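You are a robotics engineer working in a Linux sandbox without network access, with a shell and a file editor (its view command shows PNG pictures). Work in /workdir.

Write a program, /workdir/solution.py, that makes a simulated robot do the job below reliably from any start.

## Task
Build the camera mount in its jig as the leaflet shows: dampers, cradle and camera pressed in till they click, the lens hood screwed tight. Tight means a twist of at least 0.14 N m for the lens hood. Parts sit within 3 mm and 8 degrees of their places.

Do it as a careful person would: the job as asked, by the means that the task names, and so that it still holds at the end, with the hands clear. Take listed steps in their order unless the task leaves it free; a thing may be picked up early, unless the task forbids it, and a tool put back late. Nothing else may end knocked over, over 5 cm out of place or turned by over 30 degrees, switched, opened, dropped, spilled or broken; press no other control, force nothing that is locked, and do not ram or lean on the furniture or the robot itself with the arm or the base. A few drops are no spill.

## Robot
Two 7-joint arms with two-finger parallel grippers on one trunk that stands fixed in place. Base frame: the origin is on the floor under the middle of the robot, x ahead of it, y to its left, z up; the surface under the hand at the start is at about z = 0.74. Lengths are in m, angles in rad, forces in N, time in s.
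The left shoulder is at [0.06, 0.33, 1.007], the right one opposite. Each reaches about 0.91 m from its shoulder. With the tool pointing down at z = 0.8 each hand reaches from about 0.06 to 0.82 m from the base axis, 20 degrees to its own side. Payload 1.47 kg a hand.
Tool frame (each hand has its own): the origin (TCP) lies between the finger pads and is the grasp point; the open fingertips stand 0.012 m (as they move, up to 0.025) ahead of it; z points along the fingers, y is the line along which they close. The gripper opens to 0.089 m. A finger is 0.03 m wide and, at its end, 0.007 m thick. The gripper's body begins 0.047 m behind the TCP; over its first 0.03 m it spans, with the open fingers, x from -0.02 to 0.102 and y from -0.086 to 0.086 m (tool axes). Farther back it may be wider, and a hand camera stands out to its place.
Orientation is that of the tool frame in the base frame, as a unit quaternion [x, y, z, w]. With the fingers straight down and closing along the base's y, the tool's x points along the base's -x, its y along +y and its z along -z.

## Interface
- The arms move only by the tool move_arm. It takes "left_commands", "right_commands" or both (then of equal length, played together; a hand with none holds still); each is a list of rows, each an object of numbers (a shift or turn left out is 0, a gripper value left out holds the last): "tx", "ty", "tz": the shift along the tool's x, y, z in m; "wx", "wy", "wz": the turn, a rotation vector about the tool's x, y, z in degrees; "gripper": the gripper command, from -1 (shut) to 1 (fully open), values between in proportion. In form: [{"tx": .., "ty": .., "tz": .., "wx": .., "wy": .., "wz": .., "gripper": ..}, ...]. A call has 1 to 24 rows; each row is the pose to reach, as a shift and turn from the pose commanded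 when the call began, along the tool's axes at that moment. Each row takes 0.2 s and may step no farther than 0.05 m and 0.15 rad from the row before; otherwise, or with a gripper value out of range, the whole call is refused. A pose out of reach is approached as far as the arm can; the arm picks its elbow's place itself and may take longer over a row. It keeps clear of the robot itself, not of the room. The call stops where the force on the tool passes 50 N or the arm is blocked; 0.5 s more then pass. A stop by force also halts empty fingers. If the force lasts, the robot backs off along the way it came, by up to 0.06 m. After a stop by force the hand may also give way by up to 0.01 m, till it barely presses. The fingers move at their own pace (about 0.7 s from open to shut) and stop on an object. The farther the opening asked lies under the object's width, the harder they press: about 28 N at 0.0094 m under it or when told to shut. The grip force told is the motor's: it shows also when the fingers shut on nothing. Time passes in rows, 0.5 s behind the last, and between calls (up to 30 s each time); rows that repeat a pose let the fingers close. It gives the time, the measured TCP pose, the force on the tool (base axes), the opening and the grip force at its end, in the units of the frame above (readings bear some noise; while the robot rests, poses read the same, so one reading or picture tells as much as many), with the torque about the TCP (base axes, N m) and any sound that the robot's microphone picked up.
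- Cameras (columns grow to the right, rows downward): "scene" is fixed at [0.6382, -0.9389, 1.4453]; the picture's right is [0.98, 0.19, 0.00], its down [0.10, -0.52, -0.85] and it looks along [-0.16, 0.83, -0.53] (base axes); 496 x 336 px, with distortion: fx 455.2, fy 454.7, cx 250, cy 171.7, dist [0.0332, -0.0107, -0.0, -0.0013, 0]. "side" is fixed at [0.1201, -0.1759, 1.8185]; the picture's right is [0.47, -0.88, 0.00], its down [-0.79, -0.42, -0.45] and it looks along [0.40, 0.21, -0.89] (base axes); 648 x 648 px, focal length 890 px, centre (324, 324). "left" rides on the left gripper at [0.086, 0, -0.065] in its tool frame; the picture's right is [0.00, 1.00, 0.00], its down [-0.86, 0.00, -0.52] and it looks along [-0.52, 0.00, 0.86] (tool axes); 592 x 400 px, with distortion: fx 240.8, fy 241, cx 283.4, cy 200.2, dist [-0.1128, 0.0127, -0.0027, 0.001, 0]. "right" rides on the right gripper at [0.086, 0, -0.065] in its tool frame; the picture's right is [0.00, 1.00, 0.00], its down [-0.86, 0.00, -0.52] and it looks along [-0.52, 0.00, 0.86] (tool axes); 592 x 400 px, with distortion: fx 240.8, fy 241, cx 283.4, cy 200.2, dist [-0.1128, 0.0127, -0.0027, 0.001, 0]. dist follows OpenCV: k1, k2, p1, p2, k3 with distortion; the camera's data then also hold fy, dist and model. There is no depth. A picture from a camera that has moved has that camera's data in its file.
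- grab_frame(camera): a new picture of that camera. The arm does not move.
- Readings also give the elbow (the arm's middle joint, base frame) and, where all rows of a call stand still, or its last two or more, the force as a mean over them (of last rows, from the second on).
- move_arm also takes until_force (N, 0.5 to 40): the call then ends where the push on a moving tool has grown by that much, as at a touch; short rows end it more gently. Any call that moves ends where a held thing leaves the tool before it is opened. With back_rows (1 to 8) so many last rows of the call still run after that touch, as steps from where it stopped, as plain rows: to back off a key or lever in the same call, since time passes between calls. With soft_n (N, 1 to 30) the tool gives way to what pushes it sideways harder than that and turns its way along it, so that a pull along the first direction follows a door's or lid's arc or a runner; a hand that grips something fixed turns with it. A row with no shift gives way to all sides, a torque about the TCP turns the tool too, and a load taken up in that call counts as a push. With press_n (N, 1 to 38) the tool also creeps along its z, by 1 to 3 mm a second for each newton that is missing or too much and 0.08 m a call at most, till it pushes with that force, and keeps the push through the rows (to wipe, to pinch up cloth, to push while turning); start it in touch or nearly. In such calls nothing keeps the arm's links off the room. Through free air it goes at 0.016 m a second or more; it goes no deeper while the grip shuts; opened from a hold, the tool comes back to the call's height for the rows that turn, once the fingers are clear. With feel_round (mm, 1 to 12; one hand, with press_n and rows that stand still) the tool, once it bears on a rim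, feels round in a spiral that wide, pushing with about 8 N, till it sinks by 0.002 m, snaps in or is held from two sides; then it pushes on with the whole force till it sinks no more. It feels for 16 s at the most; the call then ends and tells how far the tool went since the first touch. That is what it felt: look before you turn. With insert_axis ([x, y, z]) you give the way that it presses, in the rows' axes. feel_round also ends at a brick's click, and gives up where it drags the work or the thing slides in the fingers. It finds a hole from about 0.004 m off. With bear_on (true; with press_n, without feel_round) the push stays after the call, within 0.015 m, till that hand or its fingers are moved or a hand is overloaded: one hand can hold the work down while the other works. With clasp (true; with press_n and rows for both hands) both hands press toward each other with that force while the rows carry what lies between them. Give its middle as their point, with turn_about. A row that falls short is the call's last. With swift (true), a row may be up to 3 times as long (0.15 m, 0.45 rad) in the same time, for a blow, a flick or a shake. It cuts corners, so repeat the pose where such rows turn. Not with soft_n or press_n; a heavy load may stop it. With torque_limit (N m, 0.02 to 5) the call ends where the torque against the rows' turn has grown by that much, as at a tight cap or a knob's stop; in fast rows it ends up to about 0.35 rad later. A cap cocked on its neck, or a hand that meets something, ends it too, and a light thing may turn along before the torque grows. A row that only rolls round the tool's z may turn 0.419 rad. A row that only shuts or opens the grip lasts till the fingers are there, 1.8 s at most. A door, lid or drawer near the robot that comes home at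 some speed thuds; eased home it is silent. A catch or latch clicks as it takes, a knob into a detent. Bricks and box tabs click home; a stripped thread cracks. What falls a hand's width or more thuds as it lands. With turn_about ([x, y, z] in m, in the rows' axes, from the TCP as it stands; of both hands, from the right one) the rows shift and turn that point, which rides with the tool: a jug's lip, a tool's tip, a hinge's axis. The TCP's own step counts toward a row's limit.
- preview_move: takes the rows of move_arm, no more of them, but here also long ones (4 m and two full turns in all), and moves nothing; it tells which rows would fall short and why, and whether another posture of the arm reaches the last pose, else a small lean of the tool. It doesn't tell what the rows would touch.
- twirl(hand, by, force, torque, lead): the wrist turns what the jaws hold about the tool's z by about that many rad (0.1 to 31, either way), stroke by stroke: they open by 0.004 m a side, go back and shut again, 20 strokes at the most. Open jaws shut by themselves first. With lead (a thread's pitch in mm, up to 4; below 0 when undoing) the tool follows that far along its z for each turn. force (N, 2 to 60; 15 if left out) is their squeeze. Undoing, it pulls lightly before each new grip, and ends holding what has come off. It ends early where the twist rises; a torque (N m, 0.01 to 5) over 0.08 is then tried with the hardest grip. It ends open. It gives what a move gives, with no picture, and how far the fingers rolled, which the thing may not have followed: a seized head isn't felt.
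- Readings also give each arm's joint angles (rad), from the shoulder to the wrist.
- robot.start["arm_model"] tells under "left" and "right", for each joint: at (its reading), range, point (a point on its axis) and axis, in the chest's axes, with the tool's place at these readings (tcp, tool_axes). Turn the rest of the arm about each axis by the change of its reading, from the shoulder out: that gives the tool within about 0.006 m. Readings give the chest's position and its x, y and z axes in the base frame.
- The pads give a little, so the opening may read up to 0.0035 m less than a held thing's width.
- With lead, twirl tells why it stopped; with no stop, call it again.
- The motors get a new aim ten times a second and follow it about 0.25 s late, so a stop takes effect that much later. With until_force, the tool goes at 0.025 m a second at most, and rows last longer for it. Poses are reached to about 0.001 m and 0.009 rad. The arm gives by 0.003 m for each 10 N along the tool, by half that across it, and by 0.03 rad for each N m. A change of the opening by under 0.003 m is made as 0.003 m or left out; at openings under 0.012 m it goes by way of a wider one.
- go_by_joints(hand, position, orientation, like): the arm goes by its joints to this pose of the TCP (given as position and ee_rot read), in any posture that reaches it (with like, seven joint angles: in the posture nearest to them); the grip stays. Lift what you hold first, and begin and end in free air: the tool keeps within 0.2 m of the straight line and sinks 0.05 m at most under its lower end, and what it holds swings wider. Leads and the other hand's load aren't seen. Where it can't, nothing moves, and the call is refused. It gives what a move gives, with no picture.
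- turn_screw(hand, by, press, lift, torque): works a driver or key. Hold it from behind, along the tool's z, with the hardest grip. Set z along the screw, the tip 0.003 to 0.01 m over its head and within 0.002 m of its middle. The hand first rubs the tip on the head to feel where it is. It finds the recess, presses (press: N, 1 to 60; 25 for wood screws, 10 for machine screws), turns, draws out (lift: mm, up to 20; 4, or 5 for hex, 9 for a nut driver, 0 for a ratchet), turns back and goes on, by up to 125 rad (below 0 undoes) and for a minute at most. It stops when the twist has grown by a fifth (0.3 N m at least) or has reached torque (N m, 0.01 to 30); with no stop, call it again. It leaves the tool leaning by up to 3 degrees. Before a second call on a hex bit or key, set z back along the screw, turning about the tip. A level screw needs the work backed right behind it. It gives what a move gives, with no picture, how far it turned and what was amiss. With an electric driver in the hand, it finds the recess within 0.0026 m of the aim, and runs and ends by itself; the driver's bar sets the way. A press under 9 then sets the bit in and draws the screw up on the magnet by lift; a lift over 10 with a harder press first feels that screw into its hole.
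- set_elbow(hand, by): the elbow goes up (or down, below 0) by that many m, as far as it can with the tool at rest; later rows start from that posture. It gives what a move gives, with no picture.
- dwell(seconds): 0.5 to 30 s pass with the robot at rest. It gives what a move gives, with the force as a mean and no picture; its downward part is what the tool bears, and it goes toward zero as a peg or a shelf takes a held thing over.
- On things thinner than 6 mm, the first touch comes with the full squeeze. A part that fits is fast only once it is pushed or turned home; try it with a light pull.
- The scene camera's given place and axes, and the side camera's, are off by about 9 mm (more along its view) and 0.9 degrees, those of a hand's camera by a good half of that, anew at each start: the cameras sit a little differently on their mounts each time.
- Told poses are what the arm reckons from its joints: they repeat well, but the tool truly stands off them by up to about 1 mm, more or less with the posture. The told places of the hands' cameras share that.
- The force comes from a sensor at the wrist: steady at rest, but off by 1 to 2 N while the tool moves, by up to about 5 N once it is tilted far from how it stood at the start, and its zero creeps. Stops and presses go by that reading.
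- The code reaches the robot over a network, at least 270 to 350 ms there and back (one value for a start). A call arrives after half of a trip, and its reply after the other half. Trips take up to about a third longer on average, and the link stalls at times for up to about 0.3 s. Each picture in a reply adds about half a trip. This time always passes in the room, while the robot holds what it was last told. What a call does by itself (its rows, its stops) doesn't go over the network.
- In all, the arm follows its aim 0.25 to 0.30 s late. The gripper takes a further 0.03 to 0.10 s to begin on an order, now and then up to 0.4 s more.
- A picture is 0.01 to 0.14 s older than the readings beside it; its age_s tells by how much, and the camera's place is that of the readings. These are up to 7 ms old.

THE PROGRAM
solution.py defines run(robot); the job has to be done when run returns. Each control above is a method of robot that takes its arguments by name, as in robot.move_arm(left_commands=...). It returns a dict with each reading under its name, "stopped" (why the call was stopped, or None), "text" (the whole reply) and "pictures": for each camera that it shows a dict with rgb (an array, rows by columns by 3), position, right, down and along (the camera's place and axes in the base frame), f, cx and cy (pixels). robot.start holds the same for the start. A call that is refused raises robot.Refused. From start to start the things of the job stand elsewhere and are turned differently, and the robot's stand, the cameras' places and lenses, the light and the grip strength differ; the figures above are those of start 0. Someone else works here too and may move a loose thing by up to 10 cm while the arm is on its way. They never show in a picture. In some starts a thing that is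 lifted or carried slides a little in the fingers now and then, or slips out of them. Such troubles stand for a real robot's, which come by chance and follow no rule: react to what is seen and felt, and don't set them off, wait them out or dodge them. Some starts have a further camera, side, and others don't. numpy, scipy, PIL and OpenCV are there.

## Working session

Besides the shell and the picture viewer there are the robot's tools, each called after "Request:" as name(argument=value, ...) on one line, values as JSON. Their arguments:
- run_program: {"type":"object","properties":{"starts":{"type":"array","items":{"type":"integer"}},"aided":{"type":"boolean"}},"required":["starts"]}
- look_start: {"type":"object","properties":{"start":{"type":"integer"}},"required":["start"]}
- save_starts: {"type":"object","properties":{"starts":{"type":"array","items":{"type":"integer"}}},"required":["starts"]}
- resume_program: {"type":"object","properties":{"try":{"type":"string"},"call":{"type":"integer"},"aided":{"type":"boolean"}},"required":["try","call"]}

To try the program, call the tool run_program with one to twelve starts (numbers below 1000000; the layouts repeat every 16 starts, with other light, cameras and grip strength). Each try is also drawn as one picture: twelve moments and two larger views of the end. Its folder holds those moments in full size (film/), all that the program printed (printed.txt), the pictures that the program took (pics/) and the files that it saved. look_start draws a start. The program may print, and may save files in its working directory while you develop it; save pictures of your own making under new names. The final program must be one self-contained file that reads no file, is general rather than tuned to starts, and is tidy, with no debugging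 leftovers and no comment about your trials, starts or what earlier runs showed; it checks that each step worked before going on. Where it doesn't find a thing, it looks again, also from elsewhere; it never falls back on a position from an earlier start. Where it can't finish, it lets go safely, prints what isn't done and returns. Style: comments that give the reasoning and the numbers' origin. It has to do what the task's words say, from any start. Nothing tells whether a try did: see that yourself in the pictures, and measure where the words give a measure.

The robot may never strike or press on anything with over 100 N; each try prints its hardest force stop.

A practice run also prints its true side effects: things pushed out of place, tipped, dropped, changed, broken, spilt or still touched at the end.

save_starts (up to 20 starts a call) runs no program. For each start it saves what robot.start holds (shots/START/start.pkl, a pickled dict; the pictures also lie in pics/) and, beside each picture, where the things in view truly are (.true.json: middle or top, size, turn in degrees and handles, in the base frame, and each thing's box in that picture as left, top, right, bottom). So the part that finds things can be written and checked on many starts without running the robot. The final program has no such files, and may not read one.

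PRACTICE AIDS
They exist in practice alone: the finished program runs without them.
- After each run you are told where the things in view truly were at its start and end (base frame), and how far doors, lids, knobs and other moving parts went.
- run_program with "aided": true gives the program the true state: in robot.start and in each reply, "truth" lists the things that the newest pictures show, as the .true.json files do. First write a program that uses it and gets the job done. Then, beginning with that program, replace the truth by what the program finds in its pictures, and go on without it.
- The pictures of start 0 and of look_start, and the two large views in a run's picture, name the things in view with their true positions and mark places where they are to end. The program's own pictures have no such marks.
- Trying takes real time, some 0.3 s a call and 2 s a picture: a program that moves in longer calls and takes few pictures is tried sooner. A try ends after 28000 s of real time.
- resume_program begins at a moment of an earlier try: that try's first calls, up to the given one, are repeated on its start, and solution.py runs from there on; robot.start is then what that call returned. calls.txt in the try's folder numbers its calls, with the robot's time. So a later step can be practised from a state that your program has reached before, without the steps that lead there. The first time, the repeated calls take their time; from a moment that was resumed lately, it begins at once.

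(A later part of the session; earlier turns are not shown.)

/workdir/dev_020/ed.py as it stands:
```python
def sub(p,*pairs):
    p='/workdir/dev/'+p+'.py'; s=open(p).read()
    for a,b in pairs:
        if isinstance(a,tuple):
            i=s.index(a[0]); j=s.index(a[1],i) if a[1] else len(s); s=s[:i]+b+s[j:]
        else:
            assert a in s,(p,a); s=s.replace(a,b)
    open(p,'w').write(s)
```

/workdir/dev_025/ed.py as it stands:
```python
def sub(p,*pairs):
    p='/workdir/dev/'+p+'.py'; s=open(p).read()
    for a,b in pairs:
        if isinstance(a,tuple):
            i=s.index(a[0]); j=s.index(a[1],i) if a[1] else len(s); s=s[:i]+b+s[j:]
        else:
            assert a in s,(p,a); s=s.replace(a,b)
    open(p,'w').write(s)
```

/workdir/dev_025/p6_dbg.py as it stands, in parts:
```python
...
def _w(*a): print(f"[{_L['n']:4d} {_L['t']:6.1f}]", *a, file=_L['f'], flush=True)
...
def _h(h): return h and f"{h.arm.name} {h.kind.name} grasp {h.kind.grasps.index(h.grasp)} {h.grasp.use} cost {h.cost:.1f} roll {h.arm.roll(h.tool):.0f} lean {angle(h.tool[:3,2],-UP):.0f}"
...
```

```bash
cd /workdir; sed -n 1,370p dev/p5_job.py
```

```text
# ---------------------------------------------------------------- getting about

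CLEAR = 62 * MM                         # over the table; the tallest loose thing, the camera, has 52 mm


@dataclass(eq=False)
class Hold:
    """An arm's grasp on a part at `place`: in the base frame while planning, in the tool frame once held."""
    arm: Arm
    kind: Kind
    grasp: Grasp
    place: np.ndarray
    cost: float = 0.0
    seat: np.ndarray = None

    @property
    def tool(self):
        return self.place @ self.grasp.tool


def cheapest(holds):
    return min(filter(None, holds), key=lambda hold: hold.cost, default=None)


def way_out(T):
    """The steepest direction in which the pads slide along a part's sides."""
    return unit(UP - T[:3, 1] * T[2, 1])


def flat_distance(a, b):
    return np.linalg.norm(a[:2] - b[:2])


class Bench:
    """The arms at the table: what is known to stand there, and how they get about and look."""

    def __init__(self, robot):
        self.arms = {name: Arm(robot, name) for name in SIDE}
        self.refused = robot.Refused
        self.table = Table()
        self.leaflet = self.plate = None
        self.jig = None                 # the plate's pose at the calibration
        self.measured_by = None         # the arm in whose reckoning the plate's pose is; they differ by 1 mm
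        self.fitted = []                # (kind, seat) of the parts that are in
        self.leads = None               # for each kind, where loose parts were seen; None if that is out of date
        self.screwed, self.tight = 0, False             # the lens hood's turn so far (rad), and its state
        self.setbacks = 0

    def built(self, kinds=KINDS):
        """The fitted parts' pieces, in the plate's frame."""
        return [piece for kind, seat in self.fitted if kind in kinds for piece in moved(seat, kind.solid)]

    def open_seats(self, kind):
        return [seat for seat in kind.seats if not any(seat is taken for _, taken in self.fitted)]

    def known(self):
        return moved(self.leaflet, LEAFLET) + moved(self.plate, JIG + self.built())

    def update_table(self, leaflet_error=4):
        self.table.set_solids(moved(self.leaflet, leaflet_steps(leaflet_error)) + moved(self.plate, JIG + self.built()))

    # -- travel

    def body(self, arm):
        """Points all over a hand and its load, in the tool frame."""
        points = hand_skin(round(arm.gap / MM))
        if arm.load:
            points = np.vstack([points, apply(arm.load.place, skin(arm.load.kind.solid, 4 * MM))])
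        return points

    def passable(self, arm, stops, room):
        """Whether straight legs between the stops stay in reach and keep as much room as their ends have.

        Of an arm that has strayed from its easy postures it is only asked that it ends in one.
        """
        roll, strayed = arm.joints[6], arm.posture(stops[0]) is None
        for A, B in zip(stops, stops[1:]):
            if np.allclose(A, B):
                continue
            q, turn, needed = arm.posture(B), arm.turn_between(A, roll, B), min(room(A), room(B))
            n = 4 * int(1 + max(np.linalg.norm(B[:3, 3] - A[:3, 3]) / 0.06, abs(turn) / 30))
            path = [between(A, B, turn, i / n) for i in range(1, n + 1)]
            if any(room(T) < needed for T in path[:-1]):
                return False
            if not strayed and any(arm.posture(T) is None for T in path[3::4]):
                return False
            roll = roll if q is None else q[6]
        return arm.posture(stops[-1]) is not None

    def travel(self, arm, goal):
        """Up, over and down to a pose; higher or nearer to the robot where the straight way isn't free."""
        body = self.body(arm)

        def room(T):
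            return min(self.table.room(apply(T, body)), 9)

        def raised(T, height, back=0.0):
            rise = max(0, self.table.level + height - apply(T, body)[:, 2].min())
            return shifted(T, [-np.clip(T[0, 3] - 0.42, 0, back), 0, rise])

        def above(T):                   # nothing overhangs, so straight up is always free
            options = [shifted(raised(T, CLEAR), UP * rise) for rise in np.arange(0, 0.08, 0.01)]
            options.sort(key=lambda T: -room(T))
            return next((T for T in options if arm.posture(T) is not None), raised(T, CLEAR))

        start = arm.tool
        first, last = above(start), above(goal)
        for needed, height, back in itertools.product((9, 2), (CLEAR, 0.09, 0.13, 0.18, 0.3), (0, 0.05, 0.12, 0.25)):
            stops = [first, raised(first, height, back), raised(last, height, back), last]
            if min(room(stops[1]), room(stops[2])) >= needed and self.passable(arm, stops, room):
                break
        else:
            raise Setback(f"the {arm.name} hand has no free way")
        for previous, stop in zip([start] + stops, stops + [goal]):
            if not np.allclose(previous, stop, atol=0.3 * MM):
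                arm.line(stop)
            if stop is stops[2]:
                arm.lift_elbow()

    def park(self, arm):
        """Out to its own side, high over the table, with the elbow up again."""
        if not arm.parked:
            goal = pose((0.42, arm.side * 0.66, 1.08), attitude(180 + arm.side * 40))
            # By its joints the tool may stray 0.2 m, so first it has to be well off the leaflet and the table.
            if arm.tool[2, 3] < self.table.level + 0.2 or arm.tool[0, 3] > 0.55:
                self.travel(arm, goal)
            arm.by_joints(goal)
            arm.parked = True

    def use(self, arm):
        self.park(self.arms[OTHER[arm.name]])
        return arm

    # -- looking

    def can_look(self, arm, T, target):
        points = apply(T, np.vstack([self.body(arm), hand_skin(round(FULL_GAP / MM))]))
        sight = np.linspace(target, (T @ arm.mount)[:3, 3], 30)[6:]
        return (points[:, 2].min() > self.table.level + CLEAR - 5 * MM and self.table.room(points) >= 12
                and self.table.room(sight) > 0 and arm.posture(T) is not None)

    def look_from(self, arm, poses):
        views = []
        for T in poses:
            self.travel(self.use(arm), T)
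            if arm.gap < 0.08:
                arm.grip(FULL_GAP)                      # open fingers hide the least
            views.append(arm.look())
        return views

    def peek(self, target, arms=None, again=0):
        """Two close pictures of a spot, 0.12 m apart and as steep as can be; other ones after each setback."""
        turns = np.roll((0, -30, 30, -60, 60), -self.setbacks - again).tolist() + [-90, 90, -130, 130]
        for arm in arms or sorted(self.arms.values(), key=lambda arm: flat_distance(arm.shoulder, target)):
            for (pitch, distance, above), turn in itertools.product(
                    ((12, 0.18, 12), (25, 0.18, 12), (35, 0.18, 16), (15, 0.23, 12), (40, 0.24, 20)), turns):
                yaw = 180 + arm.bearing(pose(target)) + turn
                poses = [arm.viewpoint(target, yaw, pitch, distance, above, aside) for aside in (-0.06, 0.06)]
                if all(self.can_look(arm, T, target) for T in poses):
                    return self.look_from(arm, poses)
        return []

    def survey(self):
        """Three pictures with each hand from 0.43 m up, well over the leaflet; other ones after each setback."""
        views, shift = [], wrap(self.setbacks, 3) * 0.04
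        for arm in self.arms.values():
            views += self.look_from(arm, [arm.viewpoint(np.array([x + shift / 2, arm.side * y + shift, 0.74]),
                                                        180 + 300 * shift, pitch, 0.43, 0)
                                          for x, y, pitch in ((0.55, 0.3, 30), (0.42, 0.18, 20), (0.58, 0.06, 34))])
        return views

    def sighted(self, kind, views):
        """Where views show loose parts of a kind: on the table and not within the jig or what is built."""
        floor = np.where(self.table.solid > 0, self.table.solid + 2.5, 12 if kind is CAMERAS else -6) * MM
        return [point for point in sightings(kind, views, self.table.level, moved(self.leaflet, LEAFLET))
                if self.table.top[tuple(cell_of(point))] and point[2] > self.table.level + floor[tuple(cell_of(point))]]

    def take_stock(self, views):
        self.leads = {kind: self.sighted(kind, views) for kind in KINDS}
        self.table.note(views[:6], self.known())
        # A camera that has fallen on its side shows no lens to know it by.
        self.leads[CAMERAS] += sorted(self.table.bulky_things(), key=lambda at: flat_distance(at, self.plate[:3, 3]))[:1]

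    def calibrate(self, arm, plate):
        """Fit the camera's place on the hand to five pictures from all round the plate; returns its pose too."""
        target, poses = plate[:3, 3], []
        for turn, first in ((-125, (0, 0.22, 18)), (-70, (20, 0.18, 7)), (0, (30, 0.2, 7)),
                            (60, (-5, 0.2, 12)), (125, (15, 0.19, 2))):
            options = (arm.viewpoint(target, 180 + arm.bearing(plate) + arm.side * turn * share, *how)
                       for share in (1, 0.8, 0.6)
                       for how in (first, (-15, 0.2, 18), (10, 0.2, 7), (20, 0.2, 7), (30, 0.21, 7), (35, 0.23, 16)))
            poses += itertools.islice((T for T in options if self.can_look(arm, T, target)), 1)
        views, share = self.look_from(arm, poses), 0
        # The told place may be 10 mm off, which shows twice from opposite sides: 25 pixels.  So the
        # whole outline is caught first; then only the corners count, which the clamps leave free.
        for reach, hiding in ((36, []), (8, CLAMPS)) if len(views) > 2 else ():
            plate, share = fit([("dark", PLATE, hiding)], views, plate, (10, 10, 10, 0.01, 0.01, 5),
                               reach=reach, calibrate=True)
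        if share < 0.6:
            arm.mount = arm.told_mount
            raise Setback(f"the {arm.name} camera could not be calibrated on the plate")
        return plate, views

    def get_bearings(self):
        """Find the leaflet and the plate, calibrate both cameras, and note where all else lies."""
        for arm in self.arms.values():
            self.park(arm)
        views, table = self.survey(), self.table
        table.find_top(views)
        leaflet = table.find_rectangle(views, "pale", 0, [], (0, 0.04, 0.21), (-0.02, 0.04, 0.235), range(-45, 46, 3))
        self.leaflet, share = fit([("pale", LEAFLET, [])], views, leaflet, (15, 15, 0.01, 0.01, 0.01, 4), reach=12)
        if share < 0.2:
            raise Setback("the leaflet was not found")
        self.plate = table.find_rectangle(views, "dark", PLATE_HEIGHT, moved(self.leaflet, LEAFLET),
                                          (-0.061, 0.061, 0.039), (-0.069, 0.069, 0.047), range(0, 180, 5))
        self.update_table(leaflet_error=18)             # till the cameras are calibrated
        heights = []
        for arm in reversed(self.arms.values()):
            self.plate, close = self.calibrate(arm, self.plate)
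            heights.append(self.plate[2, 3])
            views += close
        self.table.level = np.mean(heights) - PLATE_HEIGHT
        self.leaflet[2, 3] = self.table.level
        self.leaflet = fit([("pale", LEAFLET, [])], views[:6], self.leaflet, (15, 15, 0.01, 0.01, 0.01, 4), reach=8)[0]
        self.update_table()
        self.take_stock(views)
        self.jig, self.measured_by = self.plate, arm

    def find(self, kind):
        """The pose of a loose part of that kind, with the things round it entered in the table."""
        leads, followed = self.leads[kind], 0
        while leads:
            lead = leads.pop(0)
            views = self.peek(lead)
            if not views:
                continue
            points = sorted(self.sighted(kind, views), key=lambda point: flat_distance(point, lead))
            for point in [point for point in points[:1] if flat_distance(point, lead) < 0.03] + [lead]:
                P = measure(kind, views, point, self.table.level)
                if P is not None and not any(np.linalg.norm(P[:3, 3] - (self.plate @ seat)[:3, 3]) < 0.01
                                             for _, seat in self.fitted):
                    self.table.note(views, self.known(), P[:3, 3], moved(P, kind.solid))
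                    leads.append(P[:3, 3])              # at the back: after a setback, another comes first
                    return P
            if followed < 3:                            # it may have been moved
                leads[:0] = [point for point in points if flat_distance(point, lead) >= 0.03
                             and all(flat_distance(point, other) > 0.02 for other in leads)][:1]
                followed += 1
        self.leads = None
        raise Setback(f"no loose {kind.name} was where it had been seen")

    def landmarks(self):
        """The layers by which the assembly is measured: the dampers that are in, later the cradle.

        Unlike the dark parts, they can't be taken for a shadow.
        """
        lead = DAMPERS if self.open_seats(CRADLES) else CRADLES
        return [(lead.colour, moved(seat, lead.solid), self.built(KINDS[2:]))
                for kind, seat in self.fitted if kind is lead]

    def remeasure(self, views):
        """Fit the plate's pose anew, within the 1 mm of play that it has in the jig and the arms' own errors."""
        outline = [("dark", PLATE, CLAMPS + self.built())] if self.open_seats(CRADLES) else []
        plate, share = fit(self.landmarks() + outline, views, self.plate, (1.5, 1.5, 0.5, 0.01, 0.01, 1), reach=5)
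        if share < 0.7 or not near(plate, self.jig, 4 * MM, 2):
            return False
        self.plate = plate
        self.update_table()
        return True

    def drift(self, view):
        """How far off its measured place the assembly shows in one picture: the arm's error varies with its posture."""
        if self.landmarks():
            plate, share = fit(self.landmarks(), [view], self.plate, (0.5, 0.5, 0.01, 0.01, 0.01, 0.01), reach=4)
            if share > 0.7 and near(plate, self.plate, 1.5 * MM, 1):
                return (plate - self.plate)[:3, 3]
            if share < 0.2 and not self.open_seats(DAMPERS):        # fewer dampers may all be hidden by the hand
                raise Setback("the assembly is not in its jig")
        return np.zeros(3)

    def in_seat(self, kind, seat, views):
        """Whether a part is within 5 mm and 10 degrees of its seat; from there a hood centres itself when turned."""
        S = self.plate @ seat
        P, share = fit(kind.layers, views, S, (2, 2, 2, 3, 3, 3), reach=6)
        return share > 0.6 * kind.sure and angle(P[:3, 2], UP) < 10 and np.linalg.norm((P - S)[:3, 3]) < 5 * MM

    def inspect(self, arm):
        """Measure the assembly anew, and see that a part which may be loose is in its seat.

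        That is a hood which has had no turn yet.  What clicked is fast unless it was heard to
        pop out, and must not be pulled at: the plate would come out of the jig with it.
        """
        popped = any(each.popped for each in self.arms.values())
        doubted = [(kind, seat) for kind, seat in self.fitted
                   if kind is self.fitted[-1][0] and (popped or kind is HOODS and not self.screwed)]
        target = self.plate[:3, 3] + UP * max([seat[2, 3] / 2 for _, seat in self.fitted], default=0)
        measured, self.measured_by = False, arm
        for again in range(3):
            views = self.peek(target, [arm], again)
            if not views:
                return
            measured = measured or self.remeasure(views)
            doubted = [(kind, seat) for kind, seat in doubted if not self.in_seat(kind, seat, views)]
            if measured and not doubted:
                break
        for kind, seat in doubted:
            self.vacate(seat)
            self.leads[kind].insert(0, apply(self.plate, seat[:3, 3]))
        if doubted:
            raise Setback(f"the {doubted[0][0].name} is not in its seat")

    def vacate(self, seat):
        self.fitted = [part for part in self.fitted if part[1] is not seat]
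        self.screwed, self.tight = 0, False
        self.update_table()


# ---------------------------------------------------------------- the job

class Job(Bench):
    """Choosing grasps, and handling the parts."""

    # -- planning

    def hold(self, arm, kind, grasp, P):
        """The easiest of the ways, alike for the part, in which an arm can have a grasp on it at P."""
        hand, options = hand_skin(round(grasp.opening / MM)), []
        for turn in kind.turns:
            T = P @ turn @ grasp.tool
            if angle(T[:3, 2], -UP) < 63 and arm.stretch(T) < 0.72:
                room = min(self.table.room(apply(shifted(T, rise * way_out(T)), hand)) for rise in (0, 0.02))
                if room:
                    cost = grasp.cost + arm.strain(T) + 20 / room + 12 * abs(T[2, 1])
                    options.append(Hold(arm, kind, grasp, P @ turn, cost))
        lift = np.clip(self.table.level + CLEAR - lowest(kind, P), kind.lead_in + 0.03, CLEAR)
        return next((hold for hold in sorted(options, key=lambda hold: hold.cost)
                     if all(arm.posture(shifted(hold.tool, rise * UP)) is not None for rise in (0, lift))), None)

    def hold_at_seat(self, arm, kind, grasp):
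        holds = []
        for seat in self.open_seats(kind):
            hold = self.hold(arm, kind, grasp, self.plate @ seat)
            if hold:
                hold.seat = seat
                holds.append(hold)
        return cheapest(holds)

    def plan(self, kind, P, endings):
        """The best pick of a part at P from which it can be fitted, by that hand or after a hand-over."""
        picks = []
        for arm, grasp in itertools.product(self.arms.values(), kind.grasps):
            ending = endings.get((arm, grasp))
            if grasp.use == "pass":
                ending = endings[self.arms[OTHER[arm.name]], kind.grasps[0]]
            pick = (ending or grasp.use == "pass") and self.hold(arm, kind, grasp, P)
            if pick:
                pick.cost += ending.cost if ending else 30      # the taker has to stand it on the table first
                picks.append(pick)
        return cheapest(picks)

    def resting_place(self, arm, kind, grasp, endings=None):
        """A hold that sets the part down in the open; with `endings`, so that it can be fitted from there."""
        size = max(np.linalg.norm(piece, axis=1).max() for piece in kind.solid)
        spots = sorted(GRID[::10, ::10][self.table.clearance()[::10, ::10] > size + 0.025],
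                       key=lambda spot: flat_distance(spot, np.array([0.5, 0])))        # in easy reach of both hands
        for spot in spots[self.setbacks % 4 * 10:][:60:3]:                              # others after a setback
            holds = [self.hold(arm, kind, grasp, on_table(kind, spot, R, self.table.level)) for R in kind.rests]
            for hold in sorted(filter(None, holds), key=lambda hold: hold.cost)[:3]:
```

```bash
cd /workdir; sed -n 371,720p dev/p5_job.py; cat dev/p6_dbg.py; cat dev/probe6.py; cat dev/t15.py
```

```text
                if endings is None or self.plan(kind, hold.place, endings):
                    return hold
        return None

    # -- handling

    def sight(self, arm, kind, P, spread):
        """Correct a resting part's pose by one picture."""
        layers = (kind.fallen if kind.fallen and abs(P[2, 2]) < 0.5 else kind).layers
        P, share = fit(layers, [arm.look()], P, (spread, spread, 0.01, 0.01, 0.01, spread), reach=3 + 2 * spread)
        if share < kind.sure - 0.22:                    # from the fingers' place less of it shows clearly
            raise Setback(f"the {kind.name} is not where it was")
        return P

    def close_in(self, hold):
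        """Bring the open fingers round a part, with a look from above and one from there."""
        arm, kind, grasp = hold.arm, hold.kind, hold.grasp
        top = max(self.table.level + CLEAR, max(piece[:, 2].max() for piece in moved(hold.place, kind.solid)) + 0.012)
        out = way_out(hold.tool) * (top - apply(hold.tool, hand_skin(round(grasp.opening / MM)))[:, 2].min())
        self.travel(self.use(arm), shifted(hold.tool, out + UP * 0.005))
        arm.grip(grasp.opening)
        hold.place = self.sight(arm, kind, hold.place, 3)
        arm.settle(shifted(hold.tool, out))
        if arm.feel(-out, 2.5 * MM):
            raise Setback(f"the fingers met something on the way to the {kind.name}")
        hold.place = self.sight(arm, kind, hold.place, 1)
        arm.settle(hold.tool)

    def seize(self, arm, kind, grasp):
        arm.grip(0)
        if abs(arm.gap - grasp.gap) > 2.5 * MM:
            raise Setback(f"the fingers missed the {kind.name}")
        arm.load = Hold(arm, kind, grasp, inv(grasp.tool))

    def pick(self, hold):
        self.close_in(hold)
        self.seize(hold.arm, hold.kind, hold.grasp)
        self.leads[hold.kind] = [lead for lead in self.leads[hold.kind] if flat_distance(lead, hold.place[:3, 3]) > 0.012]
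        if hold.kind is CRADLES:
            self.unhook(hold.arm, hold.place)

    def unhook(self, arm, P):
        """A cradle that fell with a hole over a stem is turned level about it; aslant it would jam and lift the plate."""
        holes = [apply(P, np.r_[seat[:2, 3], -5 * MM]) for seat in DAMPERS.seats]
        hooked = [hole for hole, seat in itertools.product(holes, DAMPERS.seats)
                  if flat_distance(hole, apply(self.plate, seat[:3, 3])) < 6 * MM]
        if hooked:
            pivot = max(hooked, key=lambda hole: hole[2])
            arm.line(pose(pivot, swing(P[:3, 2], UP)) @ pose(-pivot) @ arm.tool, 4 * MM)

    def let_go(self, arm):
        opening, arm.load = arm.load.grasp.opening, None
        arm.grip(opening)

    def see_load(self, arm):
        """Measure the part in the fingers, where it may have slid; returns the picture."""
        load, view = arm.load, arm.look()
        if abs(arm.gap - load.grasp.gap) > 3 * MM:
            raise Setback(f"the {load.kind.name} has slipped")
        # Over the dark assembly the camera's body is told by its lightness.  Little of a held part
        # shows, so each guess of how far it slid down and swung between the pads is tried by itself.
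        layers = [("light" if name == "pale" else name, *rest) for name, *rest in load.kind.layers]
        P, share = None, 0
        for swung, slid in itertools.product((0, 6, -6, 14, -14), (0, 3, 6, 10)):
            guess = shifted(view.tool @ pose(rotation=about("y", swung)) @ load.place, -way_out(view.tool) * slid * MM)
            spread = (0.4, 0.3, 0.8, 0.1, 0.7, 0.1) if P is None else (0.8, 0.3, 2, 0.1, 3, 0.1)
            tried = fit(layers, [view], guess, spread, view.tool[:3, :3], 4)
            if P is None or tried[1] > share + 0.1:
                P, share = tried
            if share > 0.9 * load.kind.sure:
                break
        if share < 0.6 * load.kind.sure:
            raise Setback(f"the {load.kind.name} is not seen in the fingers")
        load.place = inv(view.tool) @ P
        view.fingers += moved(P, load.kind.solid)
        return view

    def set_down(self, hold):
        if hold is None:
            raise Setback("there is no free place on the table")
        arm = hold.arm
        self.travel(arm, shifted(hold.place @ inv(arm.load.place), UP * CLEAR))
        arm.line(shifted(hold.place @ inv(arm.load.place), UP * 0.025))
        arm.feel(-UP * 0.03, 1.4 * MM)
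        self.let_go(arm)
        self.leads[hold.kind].insert(0, hold.place[:3, 3])
        self.table.enter(moved(hold.place, hold.kind.solid))

    def put_away(self, arm):
        """Set the load down in the open, however it now sits in the fingers."""
        self.set_down(self.resting_place(arm, arm.load.kind, replace(arm.load.grasp, tool=inv(arm.load.place))))

    def shift(self, kind, P, endings=None):
        """Take a part to a resting place; tells whether a hand could get at it."""
        picks = [self.hold(arm, kind, grasp, P) for arm in self.arms.values() for grasp in kind.grasps]
        for pick in sorted(filter(None, picks), key=lambda pick: pick.cost)[:4]:
            place = self.resting_place(pick.arm, kind, pick.grasp, endings)
            if place:
                self.pick(pick)
                self.set_down(place)
                return True
        return False

    def drag(self, P):
        """Draw a damper that has rolled against something 30 mm into the open; tells whether a hand could.

        Fingertips 14 mm apart cage its ball from above.  They meet it 6 mm over its middle, just
        higher than the fixtures, and feel their way there from 3 mm above.
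        """
        ball, clearance, drags = apply(P, UP * BALL * MM), self.table.clearance(), []
        for arm, yaw, sign in itertools.product(self.arms.values(), range(0, 360, 15), (1, -1)):
            T = pose(ball + UP * (9 * MM + fingertip(14 * MM)), attitude(yaw))
            path = np.linspace(0, sign * 0.03 * T[:3, 1], 4)
            if (all(self.table.room(apply(shifted(T, by), hand_skin(14))) for by in path)
                    and all(arm.posture(shifted(T, by)) is not None for by in (path[-1], UP * CLEAR))):
                cost = arm.strain(T) - clearance[tuple(cell_of(ball + path).T)].sum() / (4 * MM)
                drags.append((Hold(arm, DAMPERS, Grasp(inv(P) @ T, 0, 14 * MM, 0, "shift"), P, cost), path[-1]))
        if drags:
            hold, way = min(drags, key=lambda drag: drag[0].cost)
            self.close_in(hold)
            hold.arm.feel(-UP * 6 * MM, 1 * MM)
            hold.arm.unhindered(hold.arm.nudge(way))
            self.leads[DAMPERS].insert(0, self.leads[DAMPERS].pop() + way)
        return bool(drags)

    def make_room(self, spot):
        """Take away the nearest loose part that is within a hand's reach (90 mm) of a spot."""
        distance, kind, i = min(((flat_distance(lead, spot), kind, i) for kind in KINDS
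                                 for i, lead in enumerate(self.leads[kind]) if flat_distance(lead, spot) > 0.015),
                                key=lambda entry: entry[0], default=(1, None, None))
        if distance < 0.09:
            self.leads[kind].insert(0, self.leads[kind].pop(i))
            self.shift(kind, self.find(kind))

    def hand_over(self, giver):
        """Pass the load to the other hand, which takes it by its top and has its own camera below, out of the way.

        For a damper that is held by its ball the hands lean 45 degrees toward each other.  For a
        hood that is held by its foot they lie level, with their fingers crossed.
        """
        kind, taker = giver.load.kind, self.arms[OTHER[giver.name]]
        grasp, lean = kind.grasps[0], 45 if kind is DAMPERS else 90
        hand = hand_skin(round(grasp.opening / MM))
        for x, height, heading in itertools.product((0.46, 0.5, 0.42), (0.11, 0.14, 0.26), (0, 15, -15, 30, -30)):
            taking = pose((x, 0, self.table.level + height), attitude(-taker.side * 90 + heading, -lean))
            D = taking @ inv(grasp.tool)
            giving = max((D @ turn @ inv(giver.load.place) for turn in kind.turns),
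                         key=lambda T: T[:3, 2] @ taking[:3, 0] if kind is DAMPERS else T[0, 0])
            stations = [taking @ pose((0, y, z)) for y, z in ((0, -0.14), (-0.04, -0.05), (0.04, -0.05), (0, 0))]
            if all(arm.posture(T) is not None and self.table.room(apply(T, hand)) >= 9
                   for arm, T in [(giver, giving), (giver, giving @ pose((0, 0, -0.1)))] + [(taker, T) for T in stations]):
                break
        else:
            raise Setback("the hands have no place to meet")
        self.travel(giver, giving)
        taker.grip(grasp.opening)
        self.travel(taker, stations[0])
        try:
            D = giver.tool @ inv(giving) @ D
            views = []
            for T in stations[1:3]:
                taker.line(T, 0.02)
                views.append(taker.look())
                views[-1].fingers += moved(giver.tool, fingers(giver.gap)[:2])
            D, share = fit(kind.layers, views, D, (3, 3, 3, 6, 6, 0.01), D[:3, :3], reach=10)
            if share < 0.6 * kind.sure:
                raise Setback(f"the {kind.name} is not seen in the fingers")
            taker.line(D @ grasp.tool @ pose((0, 0, -0.02)), 0.02)
            if taker.feel(taker.tool[:3, 2] * 0.02):
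                raise Setback("the hands touched")
            taker.settle(D @ grasp.tool)
            self.seize(taker, kind, grasp)
        except Setback:
            taker.grip(grasp.opening)
            taker.line(taker.tool @ pose((0, 0, -0.14)), 0.02)
            self.park(taker)
            raise
        self.let_go(giver)
        giver.line(giver.tool @ pose((0, 0, -0.1)), 0.02)
        self.park(giver)
        return taker

    def press(self, arm, unloaded, goal_height, limit):
        """Push the load down till it clicks or the force reaches the limit, then take the push off.

        Returns how far over its goal it stood.  In its lead-in a part stops 1 to 3 mm short;
        if it bears 7 N more than 5 mm short, it is on the rim.  The arm gives like a spring
        (1.3 N/mm) and slides outward as it does, so each step leans 0.3 toward the shoulder,
        and it yields 0.25 mm to each newton felt from the side.
        """
        start, sent = arm.tool[:3, 3], np.zeros(3)
        inward = unit((arm.shoulder - start) * [1, 1, 0])
        for _ in range(25):
            push, short = arm.force - unloaded, (arm.tool @ arm.load.place)[2, 3] - goal_height
            if arm.clicked or push[2] > (min(limit, 7) if short > 5 * MM else limit):
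                break
            step = (0.3 * inward * (push[2] > 1) - UP) * 3 * MM + 0.25 * MM * push * [1, 1, 0]
            sent += step
            arm.unhindered(arm.nudge(step))
        arm.nudge(0.95 * (arm.tool[:3, 3] - start - sent), 4 * MM)
        return short

    def insert(self, arm):
        """Put the load in a free seat; if none is in reach with this grasp, on the table to be gripped anew."""
        load, kind = arm.load, arm.load.kind
        hold = self.hold_at_seat(arm, kind, load.grasp)
        if hold is None:
            return self.put_away(arm)
        seat, height = inv(self.plate) @ hold.place, hold.place[2, 3]

        def over_rim(by):
            return shifted(self.plate @ seat @ inv(load.place), UP * (kind.lead_in + by))

        self.travel(arm, over_rim(0.03))
        arm.clicked = False
        for _ in range(3):
            self.see_load(arm)
            arm.line(over_rim(0.005), 0.012)
            drift = self.drift(self.see_load(arm))
            arm.settle(shifted(over_rim(0.005), drift))
            unloaded = arm.force
            arm.feel(-UP * (kind.lead_in + 0.007), 1.3 * MM)
            if self.press(arm, unloaded, height, kind.push) > 5 * MM and not arm.clicked:
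                arm.rows([np.eye(4)] * 3, press_n=10, feel_round=3.5, insert_axis=(arm.tool[:3, :3].T @ -UP).tolist())
                self.press(arm, unloaded, height, kind.push)
            if arm.clicked or kind is HOODS:
                break
            arm.line(shifted(arm.tool, UP * 0.03), 0.012)
        else:
            raise Setback(f"the {kind.name} did not click")
        self.let_go(arm)
        self.fitted.append((kind, hold.seat))
        self.update_table()
        self.inspect(arm)

    def mount(self, kind):
        """Fit one part; one that can't be fitted from where it lies is first set down in the open."""
        P = self.find(kind)
        endings = {(arm, grasp): self.hold_at_seat(arm, kind, grasp)
                   for arm in self.arms.values() for grasp in kind.grasps if grasp.use == "fit"}
        pick = self.plan(kind, P, endings)
        if pick:
            fitter = self.arms[OTHER[pick.arm.name]] if pick.grasp.use == "pass" else pick.arm
            if fitter is not self.measured_by:
                self.inspect(fitter)
            self.pick(pick)
            self.insert(self.hand_over(pick.arm) if pick.grasp.use == "pass" else pick.arm)
        elif not (self.shift(kind, P, endings) or kind is DAMPERS and self.drag(P)):
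            self.table.enter(moved(P, kind.solid))
            self.make_room(P[:3, 3])
            raise Setback(f"no hand can get at the {kind.name}")

    def screw(self):
        """Screw the hood down its thread (0.8 mm a turn, 3 turns) and measure the twist that it then holds.

        The strokes keep to the middle of the wrist's range, since at its ends the elbow would swing round.
        """
        seat = HOODS.seats[0]
        hold = cheapest(self.hold(arm, HOODS, HOODS.grasps[0], self.plate @ seat) for arm in self.arms.values())
        if hold is None:
            raise Setback("no hand can stand upright over the hood")
        arm = hold.arm
        if arm is not self.measured_by:
            self.inspect(arm)
        self.close_in(hold)
        for _ in range(12):
            arm.line(pose(np.r_[self.plate[:2, 3], arm.tool[2, 3]], attitude(180 + arm.bearing(self.plate) + 75)))
            stopped = arm.call("twirl", hand=arm.name, by=np.radians(150), force=15, torque=0.18, lead=0.8)
            arm.unhindered(stopped, "twist")
            self.screwed += arm.reply["fingers rolled"]
            if stopped:
                break
        if self.screwed < 4 * np.pi or not stopped:     # it is cocked, or hasn't taken: off with it, to begin anew
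            self.screwed = 0
            if "come off" in str(arm.call("twirl", hand=arm.name, by=-8 * np.pi, force=40, lead=-0.8)):
                self.vacate(seat)
                self.seize(arm, HOODS, hold.grasp)
            raise Setback("the lens hood did not run down its thread")
        self.seize(arm, HOODS, hold.grasp)
        unloaded = arm.read("torque")[2]
        for _ in range(25):
            arm.unhindered(arm.rows([pose(rotation=about("z", 0.6))] * 3))      # up to 0.15 N m more each time
            twist = abs(arm.read("torque")[2] - unloaded)
            if twist > 0.185:                           # the 0.14 asked for, and twice the sensor's noise
                break
        self.let_go(arm)
        if twist <= 0.185:
            raise Setback("the lens hood is not tight")
        self.tight = True
        if arm.popped:
            self.inspect(arm)

    def recover(self):
        """After a setback: set down what is still held, open the fingers, and see where a lost part fell."""
        for arm in self.arms.values():
            if not arm.parked:
                arm.call("dwell", seconds=0.5)          # for fresh readings
                if arm.load and arm.gap < 3 * MM:
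                    arm.load, self.leads = None, None
                if arm.load:
                    self.put_away(arm)
                elif arm.read("grip_force") > 5:
                    arm.grip(arm.gap + 0.014)

    def withdraw(self, arm):
        """Get the hand clear; a part for which no free place was reached is lowered onto what is below."""
        if arm.load:
            arm.feel(-UP * 0.15)
            self.let_go(arm)
        self.park(arm)

    def undone(self):
        return ([f"{len(self.open_seats(kind))} x {kind.name} not fitted" for kind in KINDS if self.open_seats(kind)]
                + ["the lens hood is not tight"] * (not self.tight))

    def advance(self):
        """Do the next thing that is to be done."""
        missing = [kind for kind in KINDS if self.open_seats(kind)]
        if self.jig is None:
            self.get_bearings()
        elif self.leads is None:
            self.take_stock(self.survey())
        elif missing:
            self.mount(missing[0])
        else:
            self.screw()

    def attempt(self, step, *arguments):
        """Run a step and tell whether it worked; unreadable pictures show up as errors in the arithmetic."""
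        try:
            step(*arguments)
        except (Setback, self.refused, ValueError, cv2.error) as trouble:
            print("Setback:", trouble)
            self.setbacks, self.measured_by = self.setbacks + 1, None
            return False
        return True


def run(robot):
    job, well = Job(robot), True
    for step in itertools.count():
        if well and not job.undone() or step > 24 + 6 * len(job.fitted):        # a smooth job takes nine steps
            break
        well = job.attempt(job.advance if well else job.recover)
    if not well:
        job.attempt(job.recover)
    for arm in job.arms.values():
        if not job.attempt(job.withdraw, arm):
            job.attempt(job.withdraw, arm)
    print("Not done: " + "; ".join(job.undone()) if job.undone() else "The camera mount is built.")


# ================================================================ DEV ONLY: logging by wrapping
import pickle, sys, time, traceback
np.set_printoptions(suppress=True, precision=1, linewidth=200)
_L = dict(views=[], truth=[], job=None, f=open("trace.txt", "w"), n=0, t=0)
def _w(*a): print(f"[{_L['n']:4d} {_L['t']:6.1f}]", *a, file=_L['f'], flush=True)
_TN = {"damper": "rubber damper", "cradle": "camera cradle", "camera": "mapping camera", "lens hood": "lens hood", "plate": "hanger plate"}
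def _err(name, P):
    T = [t for t in _L['truth'] or [] if t['name'] == _TN[name]]
    s = f"{name} at {np.round(P[:3,3]*1e3,1)} tilt {angle(P[:3,2],UP):.1f}"
    if not T: return s
    t = min(T, key=lambda t: np.linalg.norm(np.array(t['centre']) - P[:3, 3]))
    e = (P[:3, 3] - t['centre'] - (UP * .002 if name == 'plate' else 0)) * 1e3
    y = wrap(np.degrees(np.arctan2(P[1, 0], P[0, 0])) - t['yaw'], 180)
    return s + f" ERR {e} truetilt {t['tilt']}" + (f" yaw {y:.1f}" if name in ('cradle', 'camera', 'plate') else '')
def _wrap(cls, name, after=None, before=None):
    old = getattr(cls, name)
    def new(self, *a, **k):
        if before: before(self, *a, **k)
        r = old(self, *a, **k)
        if after: after(self, r, *a, **k)
        return r
    setattr(cls, name, new)
def _called(self, r, control, **k):
    _L['n'] += 1; _L['t'] = self.reply['time_s']
    who = '<'.join(f.name for f in traceback.extract_stack()[-3::-1] if f.name not in ('new', 'rows', 'run', '<module>', '_run', 'advance', 'attempt', '_run_code', '_run_module_as_main'))[:46]
    ex = {k: v for k, v in self.reply.items() if k in ('heard', 'fingers rolled', 'strokes') or 'short' in k}
    _w(f"   . {self.name[0]} {who} p{np.round(self.tool[:3,3]*1e3,1)} F{self.force} Tz{self.read('torque')[2]} g{self.gap*1e3:.1f} q3 {self.joints[2]:.2f} q7 {self.joints[6]:.2f}", ex or '', ('STOP ' + r[:110]) if r else '')
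_wrap(Arm, 'call', _called)
def _look(self):
    r = self.robot.grab_frame(camera=self.name); _L['n'] += 1
    pic = r["pictures"][self.name]; _L['truth'] = r.get('truth')
    tag = '<'.join(f.name for f in traceback.extract_stack()[-2::-1] if f.name not in ('new', 'run', '<module>', '_run', 'advance', 'attempt', '_run_code', '_run_module_as_main'))[:60]
    tool = camera_pose(pic) @ inv(self.told_mount); p = dict(pic); p['rgb'] = cv2.imencode('.png', pic['rgb'])[1]
    _L['views'].append(dict(tag=tag, cam=self.name, pic=p, tool=tool, gap=self.gap, truth=_L['truth'], mount=self.mount, plate=_L['job'].plate,
                            load=self.load and (self.load.kind.name, self.load.place)))
    _w(f"   view {len(_L['views'])-1} {tag}")
    return View(pic, self, tool)
Arm.look = _look
_fit = fit
def fit(layers, views, T, *a, **k):
    P, share = _fit(layers, views, T, *a, **k)
    who = traceback.extract_stack()[-2].name
    if who != 'best_fit':
        name = next((kd.name for kd in KINDS if kd.layers[0][1] is layers[0][1]), 'plate')
        _w(f"  fit {who} share {share:.2f} moved {(P[:3,3]-T[:3,3])*1e3} turn {np.degrees(rotvec(P[:3,:3]@T[:3,:3].T))}", _err(name, P) if who != 'get_bearings' else P[:3, 3] * 1e3)
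    return P, share
def _h(h): return h and f"{h.arm.name} {h.kind.name} grasp {h.kind.grasps.index(h.grasp)} {h.grasp.use} cost {h.cost:.1f} roll {h.arm.roll(h.tool):.0f} lean {angle(h.tool[:3,2],-UP):.0f}"
_wrap(Bench, 'find', lambda s, P, kind: _w('FOUND', _err(kind.name, P)))
_wrap(Bench, 'take_stock', lambda s, r, v: _w('STOCK level', round(s.table.level * 1e3, 1), {k.name: [np.round(p * 1e3).tolist() for p in l] for k, l in s.leads.items()}))
_wrap(Job, 'pick', before=lambda s, h: _w('PICK', _h(h)))
_wrap(Job, 'set_down', before=lambda s, h: _w('SETDOWN', _h(h), h.place[:3, 3] * 1e3))
_wrap(Job, 'hand_over', before=lambda s, a: _w('HANDOVER'))
_wrap(Job, 'insert', before=lambda s, a: _w('INSERT'))
_wrap(Job, 'screw', before=lambda s: _w('SCREW'))
def _depth(s, arm):
    P = arm.tool @ arm.load.place
    return min(((P[:3, 3] - (s.plate @ seat)[:3, 3]) * 1e3 for seat in arm.load.kind.seats), key=np.linalg.norm)
_wrap(Job, 'press', lambda s, r, arm, *u: _w('PRESSED', arm.load.kind.name, arm.clicked, round(r*1e3,1), _depth(s, arm)), lambda s, arm, *u: _w('CONTACT', arm.load.kind.name, _depth(s, arm)))
_print = print
def print(*a, **k):
    if 'file' not in k: _w('>>>', *a, (traceback.format_exc()[-700:] if len(a) > 1 and not isinstance(a[1], Setback) else '')); a = (f"[{_L['n']}]",) + tuple(str(x)[:150] for x in a)
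    _print(*a, **k)
_wrap(Bench, '__init__', lambda s, r, robot: _L.update(job=s))
_run = run
def run(robot):
    t = time.process_time()
    try: _run(robot)
    except Exception: print(traceback.format_exc()[-900:].replace('\n', ' | ')[-150:]); _w(traceback.format_exc())
    finally:
        j = _L['job']
        pickle.dump(dict(log=_L['views'], things=[], plate=j.plate, leaflet=j.leaflet, level=j.table.level, loose=j.table.loose.astype(np.uint8)), open('log.pkl', 'wb'))
        print(f"sim {_L['t']:.0f} s, cpu {time.process_time()-t:.0f} s, {len(_L['views'])} views")


# DEV ONLY: stress test, each kind is let fall once or twice at a random point of its carry
_S = dict(left={}, rng=None, at=None, run=0.0)
_rows = Arm.rows
def _srows(self, steps, **options):
    names = [f.name for f in traceback.extract_stack()]
    if _S['rng'] is None:
        _S['rng'] = np.random.default_rng(int(abs(self.told_mount[:3, 3].sum()) * 1e7 + self.robot.start['pictures']['left']['rgb'].sum()) % 2 ** 31)
        _S['left'] = {"damper": 2, "cradle": 2, "camera": 1, "lens hood": 1}
    if self.load and 'travel' in names and 'insert' in names and _S['left'][self.load.kind.name] and len(steps) > 4 and np.linalg.norm((self.tool[:3,:3] @ steps[-1][:3, 3])[:2]) > 0.02:
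        k = int(_S['rng'].integers(0, len(steps) - 1))
        _S['left'][self.load.kind.name] -= 1
        rows = [dict(zip(("tx", "ty", "tz", "wx", "wy", "wz"), map(float, np.r_[S[:3, 3], np.degrees(rotvec(S[:3, :3]))]))) for S in steps][:k + 4]
        for r in rows[k:]: r['gripper'] = float(2 * (self.gap + 0.008) / FULL_GAP - 1)
        self.call("move_arm", **{self.name + "_commands": rows})
        _w('DROP', self.load.kind.name, k, len(steps))
        self.grip(0)
        return "test drop " + self.load.kind.name
    return _rows(self, steps, **options)
Arm.rows = _srows
from rv import *
import time; ims=[]
for run,sv,pk,true in (('026_start307',range(198,204),(204,205),(.706,-.123)),('026_start307',range(206,212),(196,197),(.706,-.123)),('026_start310',range(203,209),(205,207),(.699,-.058))):
    d,V=views(run,list(sv)+list(pk)); j=job_of(run,d,V); j.fitted=[(k,s) for k in KINDS[:2] for s in k.seats]; j.update_table(); j.setbacks=1
    print([V[i].tag for i in list(sv)[::5]])
    j.table.find_top([V[i] for i in sv]); j.take_stock([V[i] for i in sv]); print(np.array(j.leads[CAMERAS])*1e3)
    w=(j.table.heights*j.table.top)[::-1,::-1]; im=cv2.applyColorMap(np.clip(w*4.5,0,255).astype(np.uint8),cv2.COLORMAP_JET)[...,::-1].copy(); im[w==0]=255; im[~j.table.top[::-1,::-1]]=128; ims.append(im); save(tile(ims,3))
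    for lead in j.leads[CAMERAS]:
        t=time.time(); P=measure(CAMERAS,[V[i] for i in pk],lead,d['level']); print(None if P is None else (P[:3,3]*1e3,P[:3,2], fit(CAMERAS.fallen.layers,[V[i] for i in pk],P,(1,1,.1,.1,.1,1),reach=3)[1]),time.time()-t)
    if P is not None:
        j.table.note([V[i] for i in pk],j.known(),P[:3,3],moved(P,CAMERAS.solid))
        e={(a,g):j.hold_at_seat(a,CAMERAS,g) for a in j.arms.values() for g in CAMERAS.grasps}
        h=j.plan(CAMERAS,P,e); print(h and (h.arm.name,CAMERAS.grasps.index(h.grasp),h.cost,angle(h.tool[:3,2],-UP)))
        for a in j.arms.values():
            print(a.name,[(i,round(h.cost),None if not e[a,g] else round(e[a,g].cost)) for i,g in enumerate(CAMERAS.grasps) for h in [j.hold(a,CAMERAS,g,P)] if h])
        a=j.arms['right']
        for i,g in enumerate(CAMERAS.grasps):
            for turn in CAMERAS.turns:
                T=P@turn@g.tool
                if angle(T[:3,2],-UP)<63 and run.endswith('310'): print(i,round(angle(T[:3,2],-UP)),j.table.room(apply(T,hand_skin(72))),round(apply(T,hand_skin(72))[:,2].min()-d['level'],3),round(a.stretch(T),2),a.posture(T) is not None)
```

```bash
cd /workdir/dev; python3 - <<'E'
from ed import sub
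sub('p6_dbg',("_w('SETDOWN', _h(h), h.place[:3, 3] * 1e3))","_w('SETDOWN', _h(h), h and h.place[:3, 3] * 1e3))"))
E
cat rv.py; cd ..; ./build.sh dev; cd dev; export OMP_NUM_THREADS=1; time python3 t15.py; grep -n "view " ../runs/026_start310/trace.txt | sed -n '190,230p' | cut -c1-110
```

```text
# replay views of a run
from off import *
import sys
ALL=('p0_head','p1_arm','p1b_shapes','p2_view','p3_table','p4_parts','p5_job')
ns=load(*ALL); globals().update(ns)
np.set_printoptions(suppress=True,precision=2,linewidth=200)
def views(run,which=None):
    d=pickle.load(open(f'/workdir/runs/{run}/log.pkl','rb')); arms={h:FakeArm(h) for h in('left','right')}; V={}
    for e in d['log']: arms[e['cam']].mount=e['mount']
    first=set()
    for i,e in enumerate(d['log']):
        if which is not None and i not in which and e['cam'] in first: continue
        first.add(e['cam'])
        a=arms[e['cam']]; a.tool=e['tool']; a.gap=e['gap']; p=dict(e['pic']); p['rgb']=cv2.imdecode(p['rgb'],1)
        v=View(p,a,a.tool); v.tag=e['tag']; v.truth=e['truth']; v.raw=p['rgb']; v.plate=e['plate']; v.load=e['load']; V[i]=v
    return d,V
KN={k.name:k for k in KINDS}
def job_of(run,d,V):
    n=int(run.split('start')[1]); r=FakeRobot(n%16); r.Refused=KeyError; j=Job(r)
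    j.plate=j.jig=d['plate']; j.leaflet=d['leaflet']; j.table.level=d['level']; j.update_table()
    for v in V.values(): j.arms[v.arm.name].mount=v.arm.mount
    return j
def hpic(t,c,n=50,k=5):
    i,j=cell_of(c); w=t.heights[i-n:i+n,j-n:j+n][::-1,::-1]
    im=cv2.applyColorMap(np.clip(w*4.5,0,255).astype(np.uint8),cv2.COLORMAP_JET)[...,::-1].copy(); im[w==0]=255
    return cv2.resize(im,None,fx=k,fy=k,interpolation=cv2.INTER_NEAREST)
1738 ../solution.py
['look_from<survey', 'look_from<survey']
[[ 684.86 -100.33  773.72]
 [ 711.15 -125.48  760.56]]
None 7.34044885635376
(array([ 706.97, -124.08,  760.26]), array([-0.96,  0.29, -0.05]), 0.8949579831932774) 7.900313138961792
None
left []
right [(21, 19, None)]
['look_from<survey', 'look_from<survey']
[[ 710.76 -125.43  760.56]]
(array([ 706.88, -123.67,  760.27]), array([-0.96,  0.29, -0.  ]), 0.6806083650190115) 8.212536334991455
None
left []
right [(21, 12, None)]
['look_from<survey', 'look_from<survey']
[[692.29 -56.84 760.53]]
(array([692.34, -57.99, 771.91]), array([0.04, 0.01, 1.  ]), 0.7165354330708661) 3.711768865585327
('right', 11, np.float64(7.809724861616607), np.float64(2.487362320098589))
left [(3, 7, 7), (4, 8, 7), (5, 8, 9), (6, 9, 10), (7, 9, 10), (8, 10, 11), (9, 10, 11), (10, 12, 12), (12, 7, 5), (13, 8, 5), (14, 7, 7), (15, 16, 8), (16, 8, 10), (18, 10, 11), (20, 11, 12)]
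right [(0, 4, 4), (1, 5, 6), (2, 6, 6), (3, 6, 7), (4, 7, 7), (5, 8, 9), (6, 8, 10), (7, 9, 10), (8, 10, 11), (9, 11, 11), (10, 11, 12), (11, 4, 4), (12, 5, 5), (13, 6, 5), (14, 6, 7), (15, 16, 8)]
0 2 12 0.025 0.7 True
0 2 12 0.025 0.7 True
1 11 12 0.025 0.71 True
1 10 12 0.026 0.69 True
2 10 12 0.026 0.69 True
2 11 12 0.025 0.71 True
3 20 12 0.025 0.73 False
3 20 12 0.025 0.68 True
4 20 12 0.025 0.68 True
4 20 12 0.025 0.73 False
5 30 12 0.025 0.75 False
5 30 12 0.025 0.68 True
6 30 12 0.025 0.68 True
6 30 12 0.025 0.75 False
7 38 9 0.024 0.76 False
7 38 12 0.024 0.67 True
8 38 12 0.021 0.67 True
8 38 9 0.02 0.76 False
9 45 6 0.024 0.77 False
9 45 12 0.024 0.67 True
10 45 12 0.007 0.67 True
10 45 6 0.006 0.77 False
11 2 12 0.024 0.7 True
11 2 12 0.024 0.7 False
12 8 12 0.025 0.66 True
12 12 12 0.024 0.74 False
13 12 2 0.024 0.74 False
13 8 12 0.025 0.66 True
14 18 12 0.025 0.61 True
14 22 12 0.024 0.79 False
15 22 0 0.024 0.79 False
15 18 2 0.025 0.61 True
16 28 12 0.025 0.57 False
16 32 0 0.023 0.83 False
17 32 0 0.023 0.83 False
17 28 0 0.025 0.57 False
18 36 12 0.024 0.54 False
18 40 0 0.023 0.86 False
19 40 0 0.014 0.86 False
19 36 0 0.024 0.54 False
20 43 12 0.024 0.52 False
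20 47 0 0.023 0.88 False
21 47 0 -0.0 0.88 False
21 43 0 0.01 0.52 False
769:[ 631 1173.5]    view 189 look_from<survey
771:[ 633 1176.0]    view 190 look_from<survey
777:[ 637 1187.3]    view 191 look_from<survey
779:[ 639 1190.1]    view 192 look_from<survey
781:[ 641 1192.5]    view 193 look_from<survey
784:[ 644 1200.0]    view 194 look_from<survey
786:[ 646 1202.5]    view 195 look_from<survey
788:[ 648 1205.4]    view 196 look_from<survey
794:[ 652 1217.4]    view 197 look_from<survey
796:[ 654 1220.0]    view 198 look_from<survey
798:[ 656 1222.7]    view 199 look_from<survey
801:[ 659 1229.7]    view 200 look_from<survey
803:[ 661 1232.4]    view 201 look_from<survey
805:[ 663 1235.1]    view 202 look_from<survey
811:[ 667 1246.3]    view 203 look_from<survey
813:[ 669 1248.8]    view 204 look_from<survey
816:[ 672 1253.1]    view 205 look_from<survey
819:[ 675 1260.3]    view 206 look_from<survey
821:[ 677 1262.9]    view 207 look_from<survey
824:[ 680 1267.3]    view 208 look_from<survey
real	0m40.225s
user	0m39.769s
sys	0m0.435s
```

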